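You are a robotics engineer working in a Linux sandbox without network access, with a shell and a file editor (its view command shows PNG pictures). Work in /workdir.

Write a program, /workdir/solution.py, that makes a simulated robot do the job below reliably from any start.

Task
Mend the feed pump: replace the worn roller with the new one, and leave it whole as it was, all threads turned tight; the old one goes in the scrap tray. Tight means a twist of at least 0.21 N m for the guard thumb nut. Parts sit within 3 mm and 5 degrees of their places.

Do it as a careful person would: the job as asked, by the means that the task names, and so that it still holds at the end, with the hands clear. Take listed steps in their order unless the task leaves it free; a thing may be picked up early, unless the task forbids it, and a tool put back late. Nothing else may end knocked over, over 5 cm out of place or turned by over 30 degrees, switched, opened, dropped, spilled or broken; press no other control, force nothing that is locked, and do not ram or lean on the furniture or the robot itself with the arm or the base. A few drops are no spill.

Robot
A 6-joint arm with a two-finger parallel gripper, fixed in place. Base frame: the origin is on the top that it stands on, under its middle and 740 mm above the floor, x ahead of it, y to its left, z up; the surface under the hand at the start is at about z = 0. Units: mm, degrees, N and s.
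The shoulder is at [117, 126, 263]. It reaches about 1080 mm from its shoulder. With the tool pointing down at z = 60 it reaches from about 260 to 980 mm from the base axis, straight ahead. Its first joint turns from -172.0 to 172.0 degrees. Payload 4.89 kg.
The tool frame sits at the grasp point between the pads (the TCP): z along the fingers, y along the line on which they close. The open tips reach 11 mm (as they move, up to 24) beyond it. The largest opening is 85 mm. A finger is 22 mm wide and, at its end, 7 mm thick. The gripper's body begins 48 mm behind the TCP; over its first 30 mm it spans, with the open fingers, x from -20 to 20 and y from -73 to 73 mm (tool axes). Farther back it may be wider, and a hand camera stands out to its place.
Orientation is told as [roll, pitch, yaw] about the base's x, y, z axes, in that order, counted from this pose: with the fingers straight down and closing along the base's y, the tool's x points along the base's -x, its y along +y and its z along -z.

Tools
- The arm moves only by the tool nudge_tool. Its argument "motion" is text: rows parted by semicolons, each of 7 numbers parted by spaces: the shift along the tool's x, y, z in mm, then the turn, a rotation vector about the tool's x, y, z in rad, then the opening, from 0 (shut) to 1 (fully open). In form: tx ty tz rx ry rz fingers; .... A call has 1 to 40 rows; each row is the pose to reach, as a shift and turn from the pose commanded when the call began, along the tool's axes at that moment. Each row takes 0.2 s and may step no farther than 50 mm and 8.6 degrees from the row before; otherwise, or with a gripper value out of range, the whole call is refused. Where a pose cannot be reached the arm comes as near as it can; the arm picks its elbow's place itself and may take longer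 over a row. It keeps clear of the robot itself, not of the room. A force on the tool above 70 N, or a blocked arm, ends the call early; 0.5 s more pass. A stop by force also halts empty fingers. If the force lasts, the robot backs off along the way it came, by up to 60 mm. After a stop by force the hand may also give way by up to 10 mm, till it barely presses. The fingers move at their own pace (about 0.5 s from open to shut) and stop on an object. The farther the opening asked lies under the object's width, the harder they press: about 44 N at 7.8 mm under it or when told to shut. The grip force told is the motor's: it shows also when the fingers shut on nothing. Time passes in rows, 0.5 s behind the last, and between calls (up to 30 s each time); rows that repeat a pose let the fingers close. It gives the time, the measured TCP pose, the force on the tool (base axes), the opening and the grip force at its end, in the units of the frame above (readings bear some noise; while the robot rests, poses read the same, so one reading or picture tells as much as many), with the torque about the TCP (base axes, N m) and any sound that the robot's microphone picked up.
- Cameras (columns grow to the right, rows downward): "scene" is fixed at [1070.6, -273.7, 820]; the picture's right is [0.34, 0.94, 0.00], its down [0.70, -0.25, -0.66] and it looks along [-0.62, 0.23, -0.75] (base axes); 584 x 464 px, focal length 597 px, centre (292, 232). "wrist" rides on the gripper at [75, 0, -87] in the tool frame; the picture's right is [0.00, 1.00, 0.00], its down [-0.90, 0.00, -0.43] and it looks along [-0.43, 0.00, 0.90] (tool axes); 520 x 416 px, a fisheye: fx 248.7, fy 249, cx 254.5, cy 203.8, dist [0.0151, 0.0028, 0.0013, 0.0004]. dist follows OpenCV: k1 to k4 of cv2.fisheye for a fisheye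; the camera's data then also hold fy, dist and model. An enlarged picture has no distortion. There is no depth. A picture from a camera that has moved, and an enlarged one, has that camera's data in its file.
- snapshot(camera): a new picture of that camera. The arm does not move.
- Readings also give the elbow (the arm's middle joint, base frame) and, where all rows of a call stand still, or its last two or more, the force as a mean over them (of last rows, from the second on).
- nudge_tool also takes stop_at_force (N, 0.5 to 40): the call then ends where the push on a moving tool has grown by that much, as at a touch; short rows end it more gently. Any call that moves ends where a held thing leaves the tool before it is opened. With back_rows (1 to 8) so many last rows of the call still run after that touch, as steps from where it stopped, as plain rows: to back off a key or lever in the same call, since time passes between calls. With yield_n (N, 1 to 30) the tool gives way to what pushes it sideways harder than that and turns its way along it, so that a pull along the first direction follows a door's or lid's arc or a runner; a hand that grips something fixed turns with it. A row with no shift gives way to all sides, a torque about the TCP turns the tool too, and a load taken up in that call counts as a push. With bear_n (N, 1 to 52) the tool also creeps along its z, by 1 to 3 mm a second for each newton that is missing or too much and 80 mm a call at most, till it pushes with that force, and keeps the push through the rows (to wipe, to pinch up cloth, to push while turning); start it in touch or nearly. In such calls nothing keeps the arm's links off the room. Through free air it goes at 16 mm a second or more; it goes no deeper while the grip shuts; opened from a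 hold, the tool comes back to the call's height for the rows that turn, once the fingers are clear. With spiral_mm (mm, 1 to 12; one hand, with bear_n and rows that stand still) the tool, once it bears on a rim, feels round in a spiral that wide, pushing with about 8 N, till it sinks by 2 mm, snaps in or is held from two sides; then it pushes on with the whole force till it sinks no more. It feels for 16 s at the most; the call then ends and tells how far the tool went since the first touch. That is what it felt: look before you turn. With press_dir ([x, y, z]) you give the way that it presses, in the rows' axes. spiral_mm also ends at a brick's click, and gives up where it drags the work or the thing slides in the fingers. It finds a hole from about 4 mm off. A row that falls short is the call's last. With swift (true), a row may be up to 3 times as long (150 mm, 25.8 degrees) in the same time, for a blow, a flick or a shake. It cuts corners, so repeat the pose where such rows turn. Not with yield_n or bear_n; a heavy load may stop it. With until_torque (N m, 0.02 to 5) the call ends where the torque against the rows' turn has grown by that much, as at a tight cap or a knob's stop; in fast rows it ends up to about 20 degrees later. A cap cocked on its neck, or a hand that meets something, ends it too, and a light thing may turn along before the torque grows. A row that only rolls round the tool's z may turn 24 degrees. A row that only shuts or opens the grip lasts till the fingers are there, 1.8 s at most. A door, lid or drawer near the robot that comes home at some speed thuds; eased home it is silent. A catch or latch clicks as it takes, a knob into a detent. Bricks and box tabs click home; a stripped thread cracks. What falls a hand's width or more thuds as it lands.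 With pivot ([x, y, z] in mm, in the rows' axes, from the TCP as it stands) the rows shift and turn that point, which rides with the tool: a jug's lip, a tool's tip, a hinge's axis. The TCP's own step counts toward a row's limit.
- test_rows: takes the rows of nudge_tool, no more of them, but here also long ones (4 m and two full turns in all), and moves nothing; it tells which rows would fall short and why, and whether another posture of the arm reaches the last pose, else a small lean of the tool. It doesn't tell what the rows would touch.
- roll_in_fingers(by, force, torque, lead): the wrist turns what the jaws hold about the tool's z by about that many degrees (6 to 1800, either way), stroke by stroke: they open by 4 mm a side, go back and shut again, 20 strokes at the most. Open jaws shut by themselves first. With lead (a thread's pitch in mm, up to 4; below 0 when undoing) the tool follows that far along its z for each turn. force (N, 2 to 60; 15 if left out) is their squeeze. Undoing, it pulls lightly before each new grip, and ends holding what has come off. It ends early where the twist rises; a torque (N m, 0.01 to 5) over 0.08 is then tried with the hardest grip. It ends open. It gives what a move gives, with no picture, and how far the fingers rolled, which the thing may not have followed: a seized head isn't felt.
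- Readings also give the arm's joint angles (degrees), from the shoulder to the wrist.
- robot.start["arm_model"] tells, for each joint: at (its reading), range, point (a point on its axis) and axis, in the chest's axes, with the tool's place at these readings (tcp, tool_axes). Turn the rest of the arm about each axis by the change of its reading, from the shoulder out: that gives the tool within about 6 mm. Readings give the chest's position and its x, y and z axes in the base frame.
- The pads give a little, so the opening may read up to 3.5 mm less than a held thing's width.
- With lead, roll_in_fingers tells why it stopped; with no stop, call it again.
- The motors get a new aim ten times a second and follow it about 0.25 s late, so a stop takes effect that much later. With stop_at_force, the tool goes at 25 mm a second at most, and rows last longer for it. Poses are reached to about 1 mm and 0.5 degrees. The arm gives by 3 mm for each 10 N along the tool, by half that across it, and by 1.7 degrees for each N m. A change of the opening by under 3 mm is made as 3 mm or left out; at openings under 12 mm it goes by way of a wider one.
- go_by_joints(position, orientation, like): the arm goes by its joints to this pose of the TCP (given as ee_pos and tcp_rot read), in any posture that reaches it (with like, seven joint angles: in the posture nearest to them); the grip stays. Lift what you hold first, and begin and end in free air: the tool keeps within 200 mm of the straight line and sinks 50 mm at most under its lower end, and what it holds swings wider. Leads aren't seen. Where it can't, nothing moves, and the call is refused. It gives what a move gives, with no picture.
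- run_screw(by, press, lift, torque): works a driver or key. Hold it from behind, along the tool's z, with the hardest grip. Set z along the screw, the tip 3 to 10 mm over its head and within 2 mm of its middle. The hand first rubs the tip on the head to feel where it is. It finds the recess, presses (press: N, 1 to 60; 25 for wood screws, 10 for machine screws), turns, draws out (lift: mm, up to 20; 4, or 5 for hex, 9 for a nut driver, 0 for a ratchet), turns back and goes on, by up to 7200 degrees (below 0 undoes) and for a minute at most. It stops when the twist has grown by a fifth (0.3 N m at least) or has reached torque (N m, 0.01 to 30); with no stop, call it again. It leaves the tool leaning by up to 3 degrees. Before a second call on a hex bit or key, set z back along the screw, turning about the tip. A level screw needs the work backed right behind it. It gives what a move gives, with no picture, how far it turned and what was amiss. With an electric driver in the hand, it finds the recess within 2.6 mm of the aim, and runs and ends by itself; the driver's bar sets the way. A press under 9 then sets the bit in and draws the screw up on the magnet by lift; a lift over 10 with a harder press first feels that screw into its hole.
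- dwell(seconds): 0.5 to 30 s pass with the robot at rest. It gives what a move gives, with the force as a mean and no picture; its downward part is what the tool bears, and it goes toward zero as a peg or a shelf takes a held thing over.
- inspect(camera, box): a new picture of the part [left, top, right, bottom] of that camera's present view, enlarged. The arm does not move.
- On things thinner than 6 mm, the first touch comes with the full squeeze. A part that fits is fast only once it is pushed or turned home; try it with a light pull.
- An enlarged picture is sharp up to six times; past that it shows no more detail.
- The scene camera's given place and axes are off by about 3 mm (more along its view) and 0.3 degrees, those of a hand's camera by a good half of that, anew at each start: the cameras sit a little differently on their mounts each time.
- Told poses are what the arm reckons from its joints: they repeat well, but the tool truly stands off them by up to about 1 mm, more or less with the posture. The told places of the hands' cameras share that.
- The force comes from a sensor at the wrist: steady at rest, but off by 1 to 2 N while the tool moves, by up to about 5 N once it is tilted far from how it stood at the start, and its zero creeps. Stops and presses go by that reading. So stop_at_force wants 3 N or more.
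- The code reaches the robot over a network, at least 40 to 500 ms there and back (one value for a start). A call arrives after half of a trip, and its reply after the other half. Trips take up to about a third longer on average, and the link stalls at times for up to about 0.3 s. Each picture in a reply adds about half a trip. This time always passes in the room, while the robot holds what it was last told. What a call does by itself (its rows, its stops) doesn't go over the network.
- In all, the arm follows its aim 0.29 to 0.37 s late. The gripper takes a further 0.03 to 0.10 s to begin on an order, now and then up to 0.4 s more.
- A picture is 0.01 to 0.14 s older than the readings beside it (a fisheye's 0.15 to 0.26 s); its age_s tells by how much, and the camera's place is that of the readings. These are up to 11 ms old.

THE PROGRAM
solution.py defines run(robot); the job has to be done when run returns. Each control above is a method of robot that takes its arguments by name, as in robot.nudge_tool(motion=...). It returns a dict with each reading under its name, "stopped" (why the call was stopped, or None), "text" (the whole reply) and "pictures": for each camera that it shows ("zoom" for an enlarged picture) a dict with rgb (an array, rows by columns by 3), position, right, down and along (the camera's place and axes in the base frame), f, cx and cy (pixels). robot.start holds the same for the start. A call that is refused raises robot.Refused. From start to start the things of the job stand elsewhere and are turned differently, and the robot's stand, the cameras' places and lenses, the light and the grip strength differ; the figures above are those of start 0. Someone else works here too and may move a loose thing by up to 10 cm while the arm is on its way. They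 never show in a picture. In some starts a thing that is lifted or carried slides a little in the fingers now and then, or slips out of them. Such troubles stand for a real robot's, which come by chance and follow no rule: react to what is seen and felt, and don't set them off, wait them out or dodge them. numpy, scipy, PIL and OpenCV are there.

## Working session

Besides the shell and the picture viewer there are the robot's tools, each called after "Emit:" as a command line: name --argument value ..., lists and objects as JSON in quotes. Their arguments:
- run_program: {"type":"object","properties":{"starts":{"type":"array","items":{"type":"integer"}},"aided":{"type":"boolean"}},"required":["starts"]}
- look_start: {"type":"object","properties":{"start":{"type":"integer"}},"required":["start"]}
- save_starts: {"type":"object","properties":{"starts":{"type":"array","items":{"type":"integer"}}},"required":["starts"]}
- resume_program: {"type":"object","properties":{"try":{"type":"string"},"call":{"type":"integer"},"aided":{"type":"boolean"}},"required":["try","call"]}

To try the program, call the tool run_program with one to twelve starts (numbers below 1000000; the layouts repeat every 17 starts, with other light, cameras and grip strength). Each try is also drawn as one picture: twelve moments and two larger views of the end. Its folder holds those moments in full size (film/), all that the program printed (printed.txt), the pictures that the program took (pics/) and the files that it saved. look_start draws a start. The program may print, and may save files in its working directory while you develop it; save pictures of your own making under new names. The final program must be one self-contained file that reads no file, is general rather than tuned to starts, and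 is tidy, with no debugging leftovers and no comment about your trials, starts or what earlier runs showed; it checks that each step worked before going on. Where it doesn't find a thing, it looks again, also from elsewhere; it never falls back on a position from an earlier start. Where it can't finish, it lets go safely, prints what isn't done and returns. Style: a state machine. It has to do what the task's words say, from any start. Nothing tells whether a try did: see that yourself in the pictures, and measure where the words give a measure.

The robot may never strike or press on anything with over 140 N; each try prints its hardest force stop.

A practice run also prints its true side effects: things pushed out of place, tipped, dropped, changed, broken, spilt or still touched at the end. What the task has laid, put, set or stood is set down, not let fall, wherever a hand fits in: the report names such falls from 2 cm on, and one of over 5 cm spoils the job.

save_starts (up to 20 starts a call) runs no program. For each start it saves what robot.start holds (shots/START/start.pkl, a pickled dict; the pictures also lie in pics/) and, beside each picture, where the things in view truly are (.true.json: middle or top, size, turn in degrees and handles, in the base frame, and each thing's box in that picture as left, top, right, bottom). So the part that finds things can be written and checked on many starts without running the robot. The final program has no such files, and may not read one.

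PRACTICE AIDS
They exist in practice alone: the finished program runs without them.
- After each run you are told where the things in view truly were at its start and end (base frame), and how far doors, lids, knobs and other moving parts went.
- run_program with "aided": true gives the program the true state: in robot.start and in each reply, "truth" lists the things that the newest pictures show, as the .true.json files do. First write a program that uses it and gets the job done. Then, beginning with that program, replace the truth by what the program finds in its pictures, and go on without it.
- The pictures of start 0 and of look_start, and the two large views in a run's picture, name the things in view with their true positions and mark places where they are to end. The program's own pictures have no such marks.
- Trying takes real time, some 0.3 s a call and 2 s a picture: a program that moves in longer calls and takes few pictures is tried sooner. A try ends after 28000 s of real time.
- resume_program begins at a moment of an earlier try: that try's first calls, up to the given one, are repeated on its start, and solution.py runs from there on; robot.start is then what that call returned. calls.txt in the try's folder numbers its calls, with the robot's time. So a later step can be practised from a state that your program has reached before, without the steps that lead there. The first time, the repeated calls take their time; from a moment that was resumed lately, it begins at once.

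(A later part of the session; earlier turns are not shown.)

```bash
cd /workdir && cat src/f_worker.py
```

```text
# ---------------------------------------------------------------- looking, planning and handling

CARRY_Z = 192.0  # TCP height at which a held part clears the studs
HIGH_Z = 380.0  # TCP height over everything on the bench
PUSH_OPENING = 12.0
GOOD_MATCH = 0.55


class Missing(Trouble):
    """A thing is not where it was last seen."""

    def __init__(self, thing):
        super().__init__("the %s is not where it was" % thing.name)
        self.thing = thing


class Worker:
    """What is known of the bench, and the skills that the steps of the job are made of."""

    def __init__(self, robot):
        self.robot, self.arm, self.bench = robot, Arm(robot), Bench()
        self.pump = Thing("pump", DRIVE, "blue", (9000, 50000), 360)
        self.pump.solids = DRIVE + [s for p in PINS for s in placed(NEW_ROLLER[:1], flat(*p, ROLLER_Z), seen=False)]
        self.tray = Thing("scrap tray", TRAY, "red", (5000, 22000), 180, TRAY_FLOOR)
        self.nuts, self.guard, self.spider, self.worn, self.new = make_parts()
        self.parts = [*self.nuts, self.guard, self.spider, self.worn, self.new]
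        self.part = None  # the part being worked on
        self.in_hand = None  # its pose in the tool frame, while it is held

    # ---- what is known

    def known(self, but=None):
        """The things whose places are known."""
        for part in self.parts:
            if part.fitted:
                unknown = self.pump.pose is None or part.seat is None
                part.pose = None if unknown else shifted(self.pump.pose @ part.seat, part.lift * UP)
        return [t for t in (self.pump, self.tray, *self.parts) if t.pose is not None and t is not but]

    def room(self, but=None, wary=True):
        return Room(self.bench.heights(self.known(but), wary))

    def shape_of(self, thing):
        """A thing's solids; for the pump, with the parts that are on it now."""
        if thing is not self.pump:
            return thing.solids
        solids = list(thing.solids)
        for part in self.parts:
            if part.fitted and part.seat is not None:
                solids += placed([s for s in part.solids if not s.group.startswith("mark")],
                                 shifted(part.seat, part.lift * UP))
        return [Solid(s.points, s.group, s.shade) if s.group == "plate" else s for s in solids]

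    # ---- looking

    def without_held(self, view, see_through=False):
        if self.in_hand is None:
            return view
        m = self.arm.tool @ self.in_hand
        return view.without([apply(m, s.points) for s in self.part.solids if s.opaque or not see_through])

    def close_up(self, thing, m, margin=10.0):
        return self.without_held(self.arm.close_up(apply(m, thing.points), margin), see_through=True)

    def from_three_sides(self, thing, m, margin):
        """Close-ups of a thing's place, with the hand camera on three sides of it."""
        arm, views = self.arm, []
        for angle, height in ((-20, 250), (70, 200), (160, 200)):
            arm.through(self.way_to(arm.with_wrist(pointing_down((*m[:2, 3], height), 0), angle)), FULL_OPENING)
            views.append(self.close_up(thing, m, margin))
        return views

    @staticmethod
    def stands_out(part, view, m):
        """Tell whether something else than the mat shows where a part is thought to be."""
        inside = view.cover([apply(m, s.points) for s in part.solids if s.opaque]) & view.clear
        return inside.any() and view.colours()["mat"][inside].mean() < 0.6

    def measure(self, thing, view, m, reach, yaws=(0,)):
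        """Fit a thing that stands near the pose m; None if it does not show there."""
        solids = self.shape_of(thing)
        far = m[2, 3] < view.eye[2] - 350
        play = (5, 5, 3 * far, 0, 0, 5 * thing.shows_turns(m))
        fit = Fit([view], solids, search([view], solids, spun(m, yaws), reach)[0], play)
        fit.pose = at_height(fit.pose, m[2, 3])
        good = fit.match > GOOD_MATCH and fit.seen > 0.25
        return fit if good and (thing not in self.parts or self.stands_out(thing, view, fit.pose)) else None

    def make_out(self, part, views, places):
        """Fit a part that lies, any way up, near one of these places (x, y, level)."""
        trials, tints = [], [grown(part.tint(view.colours()), 6) for view in views]
        for level in {place[2] for place in places}:
            tinted = [view.only(tint) for view, tint in zip(self.above(level, views, part), tints)]
            trials += [(*search(tinted, part.solids, poses, 35, whole=True), level)
                       for place in places if place[2] == level for poses in part.attitudes(place)]
        trials.sort(key=lambda trial: -trial[1])
        return best_of(self.refine(part, views, m, level) for m, _, level in trials[:12])

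    def refine(self, part, views, m, level):
        """Fit a part that lies about so on a level; a free tilt has to match clearly better."""
        views, fits = self.above(level, views, part), []
        m = search(views, part.solids, spun(m, range(-6, 7, 3) if part.shows_turns(m) else (0,)), 4)[0]
        resting, free = (4, 4, 6 * (level > TRAY_Z), 0, 0, 8), (4, 4, 6, 12, 12, 8)
        for play, handicap in ((resting, 0), (free, 0.08))[:len(views)]:
            fit = Fit(views, part.solids, m, play, pose(apply(m, part.middle)), reaches=(8, 6, 4, 3, 2, 2))
            fit.match = agreement(views, part.solids, fit.pose) - handicap
            if (fit.match > GOOD_MATCH + 0.07 * (len(views) > 1) and fit.seen > 0.35
                    and part.lowest(fit.pose) > min(level, DECK_Z) - 2
                    and any(self.stands_out(part, view, fit.pose) for view in views)):
                fits.append(fit)
        return best_of(fits)

    def above(self, level, views, part):
        """These views, less the known things that could hide a part lying on this level."""
        higher = [piece for thing in self.known(but=part) if thing.floor is None or level != TRAY_Z
                  for solid, piece in zip(thing.solids, thing.pieces())
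                  if solid.opaque and piece[:, 2].max() > level + 8]
        return [view.without(higher) for view in views]

    def look_again(self, thing, reach=8.0):
        """Measure a thing from where the hand is."""
        turns = (-2, 0, 2) if thing.radius > 50 else (-8, -4, 0, 4, 8) if thing.shows_turns(thing.pose) else (0,)
        fit = self.measure(thing, self.close_up(thing, thing.pose, reach + 4), thing.pose, reach, turns)
        if not fit:
            raise Missing(thing)
        thing.pose = fit.pose

    def look_around(self, place):
        """See that the pump and the tray have not been moved, and map the bench around a place."""
        view = self.without_held(self.arm.snapshot())
        mat = view.colours()["mat"]
        for thing in (self.pump, self.tray):
            inside = ~grown(~view.cover(thing.pieces()[:1]), 3) & view.clear
            if inside.sum() > 400 and mat[inside].mean() > 0.15:
                raise Missing(thing)
        self.bench.observe([view], self.known(), around=place)

    def spot(self, thing, view):
        """Look for a thing in an overview that the hand camera has just taken."""
        level = DECK_Z if thing is self.pump else thing.height * 0.7
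        for x, y, yaw in self.bench.blobs(view, thing, self.known(but=thing), level)[:4]:
            zoom = self.close_up(thing, flat(x, y, 0, yaw), 25)
            if thing.period == 120:
                tries = [(0, range(0, 120, 8))]
            elif thing.period:
                tries = [(yaw + quarter, range(-9, 10, 3)) for quarter in range(0, thing.period, 90)]
            else:
                tries = [(0, (0,))]
            fit = best_of(self.measure(thing, zoom, flat(x, y, 0, yaw), 8 + thing.radius / 6, turns)
                          for yaw, turns in tries)
            if fit and fit.match > GOOD_MATCH + 0.07 and fit.seen > 0.7:
                thing.move_to(fit.pose)
                return True
        return False

    def spot_fallen(self, part, view):
        """Look for a part on the mat in such an overview, and from nearer to see how it lies."""
        blobs = self.bench.blobs(view, part, self.known(but=part), part.height * 0.7)[:4]
        top = self.bench.top()
        places = [(x, y, 0) for x, y, _ in blobs if top[Bench.cells((x, y))]]
        places = [place for place in places
                  if self.make_out(part, [self.close_up(part, flat(*place), 35)], [place])]
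        for place in places:
            fit = self.make_out(part, self.from_three_sides(part, flat(*place), 35), [place])
            if fit:
                part.move_to(fit.pose)
                return True
        return False

    def comb(self, part, thing):
        """Look for a part that has fallen onto its seat, onto the pump or into the tray."""
        views, fit = self.from_three_sides(thing, thing.pose, 14), None
        spots, levels = [(-30, 0), (30, 0)], [TRAY_Z]
        if thing is self.pump:
            seats = [shifted(thing.pose @ part.seat, lift * UP) for lift in (0, 7)]
            fit = best_of(self.refine(part, views, seat, seat[2, 3]) for seat in seats)
            spots = product((-66, 0, 66), (-35, 35))
            levels = np.arange(DECK_Z + 2, part.seat[2, 3] + part.travel + 7, 13)
        if not fit or fit.match < 0.8:
            places = [(*apply(thing.pose, (x, y, 0))[:2], level) for x, y in spots for level in levels]
            fit = best_of([fit, self.make_out(part, views, places)])
        if fit:
            part.move_to(fit.pose)
        return bool(fit)

    def overviews(self, middle):
        """Take the hand high over the bench, to one place after another, and yield what it sees."""
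        arm, heading, out = self.arm, bearing(middle), float(np.linalg.norm(middle[:2]))
        for farther, aside in ((-40, 30), (-110, -170), (170, -30), (-150, 170), (120, 150), (120, -220)):
            place = turn("z", heading) @ (np.clip(out + farther, 350, 800), aside, HIGH_Z)
            arm.through(arm.route(pointing_down(place, heading), min(HIGH_Z, max(arm.aim[2, 3], 330))),
                        FULL_OPENING if self.in_hand is None else None)
            yield self.without_held(arm.snapshot())

    def watch_held(self):
        """Measure how the part sits in the fingers now; tell whether it shows there."""
        tool = self.arm.tool
        fit = self.fit_held(self.arm.close_up(apply(tool @ self.in_hand, self.part.points), 9))
        if fit.match > GOOD_MATCH:
            self.in_hand = np.linalg.inv(tool) @ fit.pose
        return fit.match > GOOD_MATCH

    def fit_held(self, view):
        """The held part's best fit. It may have slid, turned or tipped, but it stays between the pads."""
        part, pads = self.part, view.tool @ pose((0, 0, tip_reach(self.part.width) - 6))
        play = np.array([2, 0.2, 2, 0, 0, 3 if part.period else 0])
        turns = range(-15, 16, 3) if part is self.spider else (0,)

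        def fit_from(slide, tip, play):
            m = pads @ pose((0, 0, slide), turn("y", tip)) @ np.linalg.inv(pads) @ view.tool @ self.in_hand
            m = search([view], part.solids, spun(m, turns), 4, along=pads[:3, 0])[0]
            return Fit([view], part.solids, m, play, pads, reaches=(6, 4, 3, 2, 2))

        straight = best_of(fit_from(slide, 0, play) for slide in (0, 4, 8, -4))
        tipped = best_of(fit_from(slide, tip, play + (0, 0, 0, 0, 5, 0))
                         for slide in (0, 4) for tip in (0, -8, 8, -16, 16))
        differs = tilt_of(np.linalg.inv(straight.pose) @ tipped.pose) > 3
        return tipped if differs and tipped.match > straight.match + 0.02 else straight

    def held_plainly(self):
        """Tell whether the held part hangs straight and is deep enough in the fingers to be fitted."""
        return tilt_of(self.in_hand) > 176 and self.in_hand[2, 3] < self.part.grip_height + 6.5

    # ---- planning

    def way_to(self, target):
        """The way to a pose, high enough for what stands between."""
        line = np.linspace(self.arm.aim[:3, 3], target[:3, 3], 30)
        room = Bench.distance(self.bench.heights([]) >= Bench.TALL)[Bench.cells(line)].min()
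        return self.arm.route(target, CARRY_Z if room > 40 else 330)

    def first_in_reach(self, tools, scores):
        """The best of these tool poses that the arm can go to."""
        for k in np.argsort(-scores)[:40]:
            if scores[k] > -300 and self.arm.reaches(self.way_to(tools[k])):
                return tools[k]
        return None

    def roomiest(self, tools, opening, room, worth=0.0):
        """The best of these tool poses: room for the hand and for its way in counts most."""
        arm, rim = self.arm, hand_rim(opening)
        free = np.minimum(room.beside(apply(tools, np.vstack([rim, rim - (0, 0, 30)]))), arm.wrist_room(room, tools))
        lean = np.degrees(np.arccos(np.clip(-tools[:, 2, 2], -1, 1)))
        scores = worth + np.minimum(free, 25) + 3 * np.minimum(free, 6) - lean / 6 - arm.strain(tools)
        return self.first_in_reach(tools, scores - 1000 * ((free < 1) | (lean > LEANS[1])))

    def plain_holds(self, part):
        """The holds from straight above, and their worth: the part goes back best as it came off."""
        holds = part.plain_holds((0, 180) if part.fitted and not part.period else None)
        same = [part.period and part.first_hold is not None and abs(wrap(yaw_of(hold) - part.first_hold)) < 30
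                for hold in holds]
        return holds, 25.0 * np.array(same, bool)

    def plan_grasp(self, part):
        """Where to take a part: from straight above if that can be done, else with a lean, else nowhere."""
        choices = [lambda: self.plain_holds(part)] * (tilt_of(part.pose) < 4) + [part.leaning_holds] * (not part.fitted)
        for wary in (True, False):
            room = self.room(part, wary)
            for choice in choices:
                holds, worth = choice()
                grasp = self.roomiest(part.pose @ holds, part.opening, room, worth)
                if grasp is not None:
                    return grasp
        return None

    def plan_push(self, part):
        """How to push a hemmed-in part to where there is more room: the tool's first pose and its shift."""
        room, from_edge = self.room(part, wary=False), Bench.distance(~self.bench.top())
        level, middle = part.lowest(part.pose), apply(part.pose, part.middle)
        body, rim = part.underside(part.pose) + level * UP, hand_rim(PUSH_OPENING)
        lengths, tools, shifts, worth = np.arange(10, 200, 10), [], [], []
        for heading in range(0, 360, 15):
            way = np.array([*polar(1, heading), 0])
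            moved = body + np.outer(lengths, way)[:, None]
            free = room.beside(moved)
            passes = np.minimum.accumulate(free) > min(room.beside(body), 2) - 4
            passes &= from_edge[Bench.cells(moved)].min(axis=1) > 30
            behind = ((middle - body) @ way).max() + 20
            for yaw, lean, aside in product(range(heading, heading + 360, 90), (0, 20, 40), (0, -8, 8)):
                tool = pointing_down(middle - behind * way + aside * np.cross(UP, way), yaw, lean)
                tool = shifted(tool, (level + 4 - apply(tool, rim)[:, 2].min()) * UP)
                hand = room.beside(apply(tool, rim) + np.outer(lengths, way)[:, None])
                gain = np.minimum(free, 35) - lengths / 10 - abs(aside) / 2
                gain[~passes | (np.minimum.accumulate(hand) < 1)] = -999
                tools.append(tool)
                shifts.append((lengths[gain.argmax()] + 8) * way)
                worth.append(2 * gain.max())
        tool = self.roomiest(np.array(tools), PUSH_OPENING, room, np.array(worth))
        if tool is None:
            raise Trouble("the fingers cannot get at the %s" % part.name)
        return tool, shifts[np.abs(np.array(tools) - tool).sum(axis=(1, 2)).argmin()]

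    def hanging(self, level):
        """The pose of the tool, pointing down over the origin, that has the held part on this level."""
        tool = pointing_down((0, 0, 0), 0)
        return at_height(tool, level + max(-self.part.lowest(tool @ self.in_hand), tip_reach(self.part.width) + 1.5))

    def plan_parking(self, part):
        """A free place near the pump for the held part: the tool's pose there."""
        arm, bench, pump = self.arm, self.bench, self.pump.pose[:3, 3]
        (tilt,), (level,) = part.rests(np.linalg.inv(self.in_hand)[None], slack=3)
        if np.isinf(tilt):
            level = self.hanging(0)
        body = part.underside(level @ self.in_hand)
        plain = pointing_down((*body[:, :2].mean(axis=0), part.grip_height), 0)
        rim = np.vstack([apply(level, hand_rim(part.opening)), apply(plain, hand_rim(part.opening)), body])
        room, from_edge = self.room(but=part), Bench.distance(~bench.top())
        places = bench.places[::4, ::4][bench.bare[::4, ::4]]
        out, from_pump = np.linalg.norm(places - arm.foot, axis=1), np.linalg.norm(places - pump[:2], axis=1)
        usable = (out > 320) & (out < 780) & (from_pump < 420) & (room.maps[0][Bench.cells(places)] > 15)
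        places, from_pump = places[usable], from_pump[usable]
        line = np.linspace(places, np.tile(pump[:2], (len(places), 1)), 12, axis=1)
        detour = np.maximum(60 - Bench.distance(room.heights >= Bench.TALL)[Bench.cells(line)].min(axis=1), 0)
        tools, scores = [], []
        for yaw in range(0, 360, 15):
            frames = np.tile(flat(0, 0, 0, yaw), (len(places), 1, 1))
            frames[:, :2, 3] = places
            tool = frames @ level
            free = np.min([room.beside(apply(frames, rim)), arm.wrist_room(room, tool),
                           arm.wrist_room(room, frames @ plain)], axis=0)
            edge = from_edge[Bench.cells(apply(frames, body))].min(axis=1)
            score = (np.minimum(free, 30) + 3 * np.minimum(free, 10) + np.minimum(edge, 90) / 5
                     + 2 * np.minimum(edge, 30) - from_pump / 25 - detour / 5 - arm.strain(tool)
                     - 20 * (np.abs(arm.wrist_at(tool)) > WRIST_LIMIT - 20) - 1000 * (np.minimum(free, edge) < 4))
            best = np.argsort(-score)[:3]
            tools += list(tool[best])
            scores += list(score[best])
        place = self.first_in_reach(tools, np.array(scores)) if tools else None
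        if place is None:
            raise Trouble("there is no room for the %s" % part.name)
        return place

    # ---- handling

    def reach_for(self, part, grasp):
        """Bring the open fingers round a part, measuring it on the way."""
        arm, hold = self.arm, np.linalg.inv(part.pose) @ grasp
        lean = lean_of(grasp)
        over = pointing_down((*part.pose[:2, 3], max(CARRY_Z, grasp[2, 3] + 50)), yaw_of(grasp), np.clip(lean, 0, 25))
        arm.through(self.way_to(over), part.opening)
        if part.fitted:
            self.look_again(self.pump)
            self.known()
        else:
            self.look_around(part.pose[:3, 3])
            self.look_again(part, 14)
        short = part.height - part.grip_height + 30 if abs(lean) < 1 else 30
        back = pose((0, 0, -short))
        arm.through(arm.route(part.pose @ hold @ back, over[2, 3]))
        self.look_again(part, 4)
        arm.settle(part.pose @ hold @ back)
        if arm.feel(arm.aim[:3, 2] * short, 6):
            arm.move(arm.aim @ back)
            raise Trouble("the fingers met something on the way to the %s" % part.name)

    def take_hold(self, part):
        """Shut the fingers on the part and note how it sits in them."""
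        arm = self.arm
        arm.grip(0)
        if abs(arm.width - part.width) > 3:
            arm.move(arm.aim, part.opening)
            arm.move(arm.aim @ pose((0, 0, -30)))
            raise Trouble("the fingers did not close on the %s" % part.name)
        self.in_hand = np.linalg.inv(arm.tool) @ part.pose
        self.in_hand[1, 3] = 0

    def let_go(self):
        part, arm = self.part, self.arm
        part.pose = arm.tool @ self.in_hand
        if part.fitted and part in self.nuts:
            part.lift = max(part.pose[2, 3] - NUT_Z, 0)
        arm.grip(part.opening - 2)
        self.in_hand = None
        arm.move(shifted(arm.aim, 30 * UP))

    def set_down(self, level):
        """Lower the held part till it stands on a top at this level, and let go."""
        arm, part, seen = self.arm, self.part, self.watch_held()
        arm.move(shifted(arm.aim, (level + 12 - part.lowest(arm.tool @ self.in_hand)) * UP))
        for _ in range(3):
            if not arm.feel((level - 5 - part.lowest(arm.tool @ self.in_hand)) * UP, 4, step=2.5):
                raise Trouble("the %s found nothing to stand on" % part.name)
            if part.lowest(arm.tool @ self.in_hand) < level + 2:
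                break
            self.watch_held()
            if part.lowest(arm.tool @ self.in_hand) < level + 2:
                break
        self.let_go()
        if tilt_of(part.pose) < part.rights + 5:
            part.pose = flat(*part.pose[:2, 3], level, yaw_of(part.pose))
        part.pose = shifted(part.pose, (level - part.lowest(part.pose)) * UP)
        if not seen:
            raise Missing(part)

    def put_down(self):
        """Set the held part down on a free place of the bench."""
        arm, part = self.arm, self.part
        for _ in range(4):
            place = self.plan_parking(part)
            arm.through(self.way_to(at_height(place, CARRY_Z)))
            self.look_around(place[:3, 3])
            points = np.vstack([apply(place, hand_rim(part.opening)), part.underside(place @ self.in_hand)])
            if self.room(but=part).beside(points) > 3:
                arm.move(shifted(place, 40 * UP))
                return self.set_down(0)
        raise Trouble("there is no room for the %s" % part.name)
```

```bash
cd /workdir && cat src/d_things.py; cat dev/build.sh; ls dev
```

```text
# ---------------------------------------------------------------- the things

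LEANS = (-34.0, 62.0)  # how far the tool can lean near the bench: camera down, camera up


class Thing:
    """Something on the bench: its shape, how to spot it, and where it was last seen."""

    def __init__(self, name, solids, colour, area, period, floor=None):
        self.name, self.solids, self.colour, self.area = name, solids, colour, area
        self.period = period  # it looks the same when turned this far; 0 for round things
        self.floor = floor  # the corners of its hollow
        self.pose = None
        self.points = np.vstack([s.points for s in solids])
        self.points = self.points[ConvexHull(self.points).vertices]
        self.radius = float(np.hypot(self.points[:, 0], self.points[:, 1]).max())
        self.height = float(self.points[:, 2].max())

    def move_to(self, m):
        """Take this pose or, of those that look the same, the one that is turned least from the last."""
        if self.pose is not None and self.period:
            turned = yaw_of(self.pose) - yaw_of(m)
            m = m @ flat(0, 0, 0, turned - wrap(turned, self.period))
        self.pose = m

    def shows_turns(self, m):
        """Tell whether it looks different when it is turned about the vertical."""
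        return bool(self.period) or 10 < tilt_of(m) < 170

    def tint(self, colours):
        """The pixels that could show it; glare makes dark things look light."""
        return colours["dark"] | colours["white"] if self.colour in ("dark", "white") else colours[self.colour]

    def pieces(self, m=None):
        return [apply(self.pose if m is None else m, s.points) for s in self.solids]

    def lowest(self, m):
        return float(apply(m, self.points)[:, 2].min())


class Part(Thing):
    """A thing that is taken off the pump or put on it."""

    def __init__(self, name, solids, colour, area, period, *, width, grip, yaws, depth, travel, rights, lies,
                 seat=None):
        super().__init__(name, solids, colour, area, period)
        self.width = width  # between the fingers
        self.grip = grip  # the heights between which the fingers can take it
        self.yaws = yaws  # of the tool on it
        self.grip_height = self.height - depth + tip_reach(width)  # of the TCP over its foot, in a plain hold
        self.travel = travel  # how far the pins or studs reach over its foot
        self.rights = rights  # the tilt from which it falls back on its foot
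        self.lies = lies  # the other tilts at which it comes to rest
        self.middle = np.array([0, 0, sum(grip) / 2])
        self.seat = seat  # its pose in the pump's frame
        self.fitted = True
        self.lift = 0.0  # how high it sits over its seat
        self.first_hold = None  # how it was held when it was taken off
        self.opening = width + 14

    def attitudes(self, place):
        """For each way that it can lie or lean: its poses, turned all round, at a place (x, y, level)."""
        ways = [(tilt, 0) for tilt in (0, *self.lies)] + [(30, side) for side in {0, self.period / 2}]
        for tilt, side in ways:
            m = pose(rotation=turn("x", tilt) @ turn("z", side))
            m = shifted(m, (0, -apply(m, self.middle)[1], -self.lowest(m)))
            yield [flat(*place, yaw) @ m for yaw in range(0, 360 if tilt % 180 else self.period or 1, 15)]

    def plain_holds(self, yaws=None):
        """Tool poses, in the part's frame, from straight above."""
        return np.array([pointing_down((0, 0, self.grip_height), yaw) for yaw in yaws or self.yaws])

    def leaning_holds(self):
        """Tool poses, in the part's frame, that lean about the line on which the fingers close, and their worth.

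        A hold is worth more, the more of the part the pads cover and the more upright it can be set down.
        """
        tip, rim = tip_reach(self.width), hand_rim(self.width)
        shifts = np.array([pose((aside, 0, deep - tip)) for aside in range(-9, 10) for deep in range(-1, 10)])
        finger = np.mgrid[-11:11:5j, self.width / 2 + 2:self.width / 2 + 14:3j, tip - 30:tip:6j].reshape(3, -1).T
        axis, found = np.outer(np.linspace(*self.grip, 12), UP), []
        for lean in range(-180, 180, 4):
            holds = pointing_down(self.middle, self.yaws[0], lean) @ shifts
            x, _, z = apply(np.linalg.inv(holds), axis).T
            covered = np.clip(np.minimum(11 - np.abs(x), tip - z), 0, 5).mean(axis=0)
            worth = 6 * covered - np.abs(self.rests(holds)[0])
            usable = (covered > 0.8) & np.isfinite(worth)
            if self.period:
                usable &= ~np.any([s.near(apply(holds, finger), 0.7) for s in self.solids], axis=(0, 2))
            for yaw in self.yaws if usable.any() else ():
                turned = flat(0, 0, 0, yaw - self.yaws[0]) @ holds
                tools = self.pose @ turned
                if LEANS[0] <= lean_of(tools[0]) <= LEANS[1] and abs(tools[0, 2, 1]) < 0.7:
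                    clear = apply(tools, rim)[..., 2].min(axis=1) > self.lowest(self.pose) + 1.2
                    if (usable & clear).any():
                        k = np.where(usable & clear, worth, -np.inf).argmax()
                        found.append((turned[k], worth[k] - 30 * abs(tools[0, 2, 1])))
        return np.array([hold for hold, _ in found]).reshape(-1, 4, 4), np.array([worth for _, worth in found])

    def rests(self, holds, slack=0.0):
        """How to set the part down from each of these holds, as near upright as can be.

        Gives its tilts (infinite where there is no way) and the tool's poses with the part at the origin.
        """
        best, places, rim = np.full(len(holds), np.inf), holds.copy(), hand_rim(self.width)
        tilts = [*range(-self.rights, self.rights + 1, 5), *self.lies, *(-tilt for tilt in self.lies)]
        for tilt in sorted(tilts, key=abs, reverse=True):
            tilted = pose(rotation=turn("y", tilt) @ turn("z", -yaw_of(holds[0])))
            tools = shifted(tilted, -self.lowest(tilted) * UP) @ holds
            if LEANS[0] - slack <= lean_of(tools[0]) <= LEANS[1] + slack:
                lack = 1.5 - apply(tools, rim)[..., 2].min(axis=1)
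                tools[:, 2, 3] += np.maximum(lack, 0)
                best[lack <= slack], places[lack <= slack] = tilt, tools[lack <= slack]
        return best, places

    def underside(self, m):
        """Points along the rim of its footprint and across it, just over the bench."""
        points = apply(m, self.points)[:, :2]
        rim = points[ConvexHull(points).vertices]
        rim = np.vstack([rim, rim[:1]])
        way = np.concatenate([[0], np.cumsum(np.linalg.norm(np.diff(rim, axis=0), axis=1))])
        marks = np.linspace(0, way[-1], max(12, int(way[-1] / 12)), endpoint=False)
        rim = np.column_stack([np.interp(marks, way, rim[:, 0]), np.interp(marks, way, rim[:, 1]), 0 * marks + 2])
        return np.vstack([rim, (rim[::3] + rim.mean(axis=0)) / 2])


def make_parts():
    any_way = tuple(range(0, 360, 15))
    nuts = [Part("thumb nut %d" % (k + 1), NUT, "dark", (300, 1500), 0, width=29, grip=(5, 16), yaws=any_way,
                 depth=13, travel=STUD_TOP - NUT_Z, rights=20, lies=(90, 180), seat=flat(*stud, NUT_Z))
            for k, stud in enumerate(STUDS)]
    guard = Part("guard", GUARD, "dark", (250, 1500), 180, width=14, grip=(8, 25), yaws=(0, 180),
                 depth=14, travel=STUD_TOP - GUARD_Z, rights=40, lies=(), seat=flat(0, 0, GUARD_Z))
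    spider = Part("spider", SPIDER, "red", (450, 2200), 120, width=18, grip=(7, 22), yaws=(-90, 30, 150),
                  depth=11.5, travel=PIN_TOP - SPIDER_Z, rights=45, lies=(124, 155, 180), seat=flat(0, 0, SPIDER_Z))
    worn, new = (Part(name, solids, colour, (120, 1100), 0, width=20, grip=(0, 26), yaws=any_way,
                      depth=12, travel=PIN_TOP - ROLLER_Z, rights=10, lies=(90,))
                 for name, solids, colour in (("worn roller", WORN_ROLLER, "brown"),
                                              ("new roller", NEW_ROLLER, "white")))
    new.fitted = False
    return nuts, guard, spider, worn, new


# ---------------------------------------------------------------- the bench

class Bench:
    """A map of the bench from above: where the mat is bare, and how high things stand."""

    CELL = 3.0
    CORNER = np.array([-150.0, -1050.0])
    SHAPE = (700, 420)
    TALL = 275.0

    def __init__(self):
        rows, columns = np.indices(self.SHAPE)
        self.places = self.CORNER + self.CELL * np.stack([columns, rows], axis=2)
        self.bare = np.zeros(self.SHAPE, bool)
        self.taken = np.zeros(self.SHAPE, bool)
        self.certain = np.zeros(self.SHAPE, bool)  # taken as seen from all sides, so not by glare

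    @classmethod
    def cells(cls, points):
        cells = np.rint((np.asarray(points)[..., :2] - cls.CORNER) / cls.CELL).astype(int)
        return np.clip(cells[..., 1], 0, cls.SHAPE[0] - 1), np.clip(cells[..., 0], 0, cls.SHAPE[1] - 1)

    @classmethod
    def distance(cls, mask):
        """How far each place is from a region; negative inside it."""
        outside, inside = (cv2.distanceTransform(m.astype(np.uint8), cv2.DIST_L2, 5) for m in (~mask, mask))
        return (np.minimum(outside, 999) - np.minimum(inside, 999)) * cls.CELL

    def pixels(self, view, z):
        return view.project(np.dstack([self.places, np.full(self.SHAPE, z)]))

    def footprint(self, points):
        corners = cv2.convexHull(np.column_stack(self.cells(points)[::-1]).astype(np.int32))
        return cv2.fillConvexPoly(np.zeros(self.SHAPE, np.uint8), corners, 1).astype(bool)

    @staticmethod
    def covered(view, things):
        pieces = [piece for thing in things for piece in thing.pieces()]
        return grown(view.cover(pieces), 2 if view.on_hand else 5)

    def observe(self, views, things, around=None):
        """Enter what these views show, over all the bench or only around one place."""
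        bare, other = np.zeros(self.SHAPE, bool), np.zeros(self.SHAPE, bool)
        for view in views:
            mat, pixels = view.colours()["mat"], self.pixels(view, 0)
            bare |= view.read(mat, pixels)
            other |= view.read(view.clear & ~mat & ~self.covered(view, things), pixels)
        if around is None:
            self.bare, self.taken, self.certain = bare, other & ~bare, other & ~bare
        else:
            seen = (bare | other) & (np.linalg.norm(self.places - around[:2], axis=2) < 110)
            self.bare[seen], self.taken[seen] = bare[seen], ~bare[seen]

    def top(self):
        """The bench top: the hull of the mat that was seen."""
        pieces, count = ndimage.label(ndimage.binary_opening(self.bare, iterations=3))
        if not count:
            raise Trouble("the bench is not in view")
        sizes = np.bincount(pieces.ravel())[1:]
        return self.footprint(self.places[np.isin(pieces, 1 + np.flatnonzero(sizes > 0.2 * sizes.max()))])

    def blobs(self, view, thing, known, z):
        """Places (x, y, yaw) that show a patch of a thing's colour and size, with mat around it."""
        colours, pixels = view.colours(), self.pixels(view, z)
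        hidden = self.covered(view, known) | ~view.clear
        patch = view.read(colours[thing.colour] & ~hidden, pixels)
        mat, hidden = view.read(colours["mat"], pixels), view.read(hidden, pixels, outside=True)
        shades = view.read(view.channels, pixels)
        labels, _ = ndimage.label(ndimage.binary_closing(patch, iterations=1 + int(thing.radius > 100)))
        found = []
        for k, box in enumerate(ndimage.find_objects(labels), 1):
            box = tuple(slice(max(s.start - 8, 0), s.stop + 8) for s in box)
            blob = labels[box] == k
            if not thing.area[0] <= blob.sum() * self.CELL ** 2 <= thing.area[1]:
                continue
            filled = ndimage.binary_fill_holes(blob)
            ring = grown(filled, 7) & ~grown(filled, 2) & ~hidden[box]
            share = mat[box][ring].sum() / (ring.sum() + 1)
            if ring.any() and (share > 0.35 or thing.name == "guard"):
                inside, outside = np.median(shades[box][blob], axis=0), np.median(shades[box][ring], axis=0)
                contrast = np.linalg.norm(inside - outside) / (inside[0] + outside[0] + 25)
                (x, y), _, yaw = cv2.minAreaRect(self.places[box][blob].astype(np.float32))
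                found.append(((share + 0.3) * contrast * ring.sum() / (grown(filled, 7) & ~grown(filled, 2)).sum(),
                              (x, y, yaw)))
        return [place for _, place in sorted(found, reverse=True)]

    def heights(self, things, wary=True):
        """How high things stand on the bench. What is unknown counts as tall if big, else as low, if wary."""
        strange = ndimage.binary_opening(self.taken & ndimage.binary_erosion(self.top(), iterations=4))
        labels, _ = ndimage.label(strange)
        big = np.isin(labels, labels[self.distance(strange & self.certain) < -22])
        heights = np.where(big, self.TALL, 30.0 * wary) * strange
        heights[np.linalg.norm(self.places, axis=2) < 180] = 100
        for thing in things:
            for piece in thing.pieces():
                heights = np.maximum(heights, self.footprint(piece) * piece[:, 2].max())
            if thing.floor is not None:
                heights[self.footprint(apply(thing.pose, thing.floor))] = thing.floor[:, 2].max()
        return heights


class Room:
    """How far each place is from anything that stands higher than some level."""

    def __init__(self, heights):
        self.heights = np.rint(heights)
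        self.levels = np.unique(self.heights)
        self.maps = np.array([Bench.distance(self.heights > z) for z in self.levels])

    def beside(self, points):
        """The least room beside a body's points (... x n x 3); negative where it would not fit."""
        level = np.searchsorted(self.levels, points[..., 2] - 1, side="right") - 1
        return np.where(level < 0, -99, self.maps[(level, *Bench.cells(points))]).min(axis=-1)


#!/bin/bash
cd /workdir; cat src/[a-z]_*.py > dev/lib.py
if [ "$1" = debug ]; then cat dev/lib.py dev/debug.py > solution.py; fi
if [ "$1" = drops ]; then cat dev/lib.py dev/debug.py dev/drops.py > solution.py; fi
if [ "$1" = final ]; then cp dev/lib.py solution.py; fi
base.py
build.sh
combs.py
debug.py
dims.py
dims2.py
drops.py
drp.py
io_.py
lg.sh
lib.py
mont.py
ortho.py
rect.py
sub.py
```

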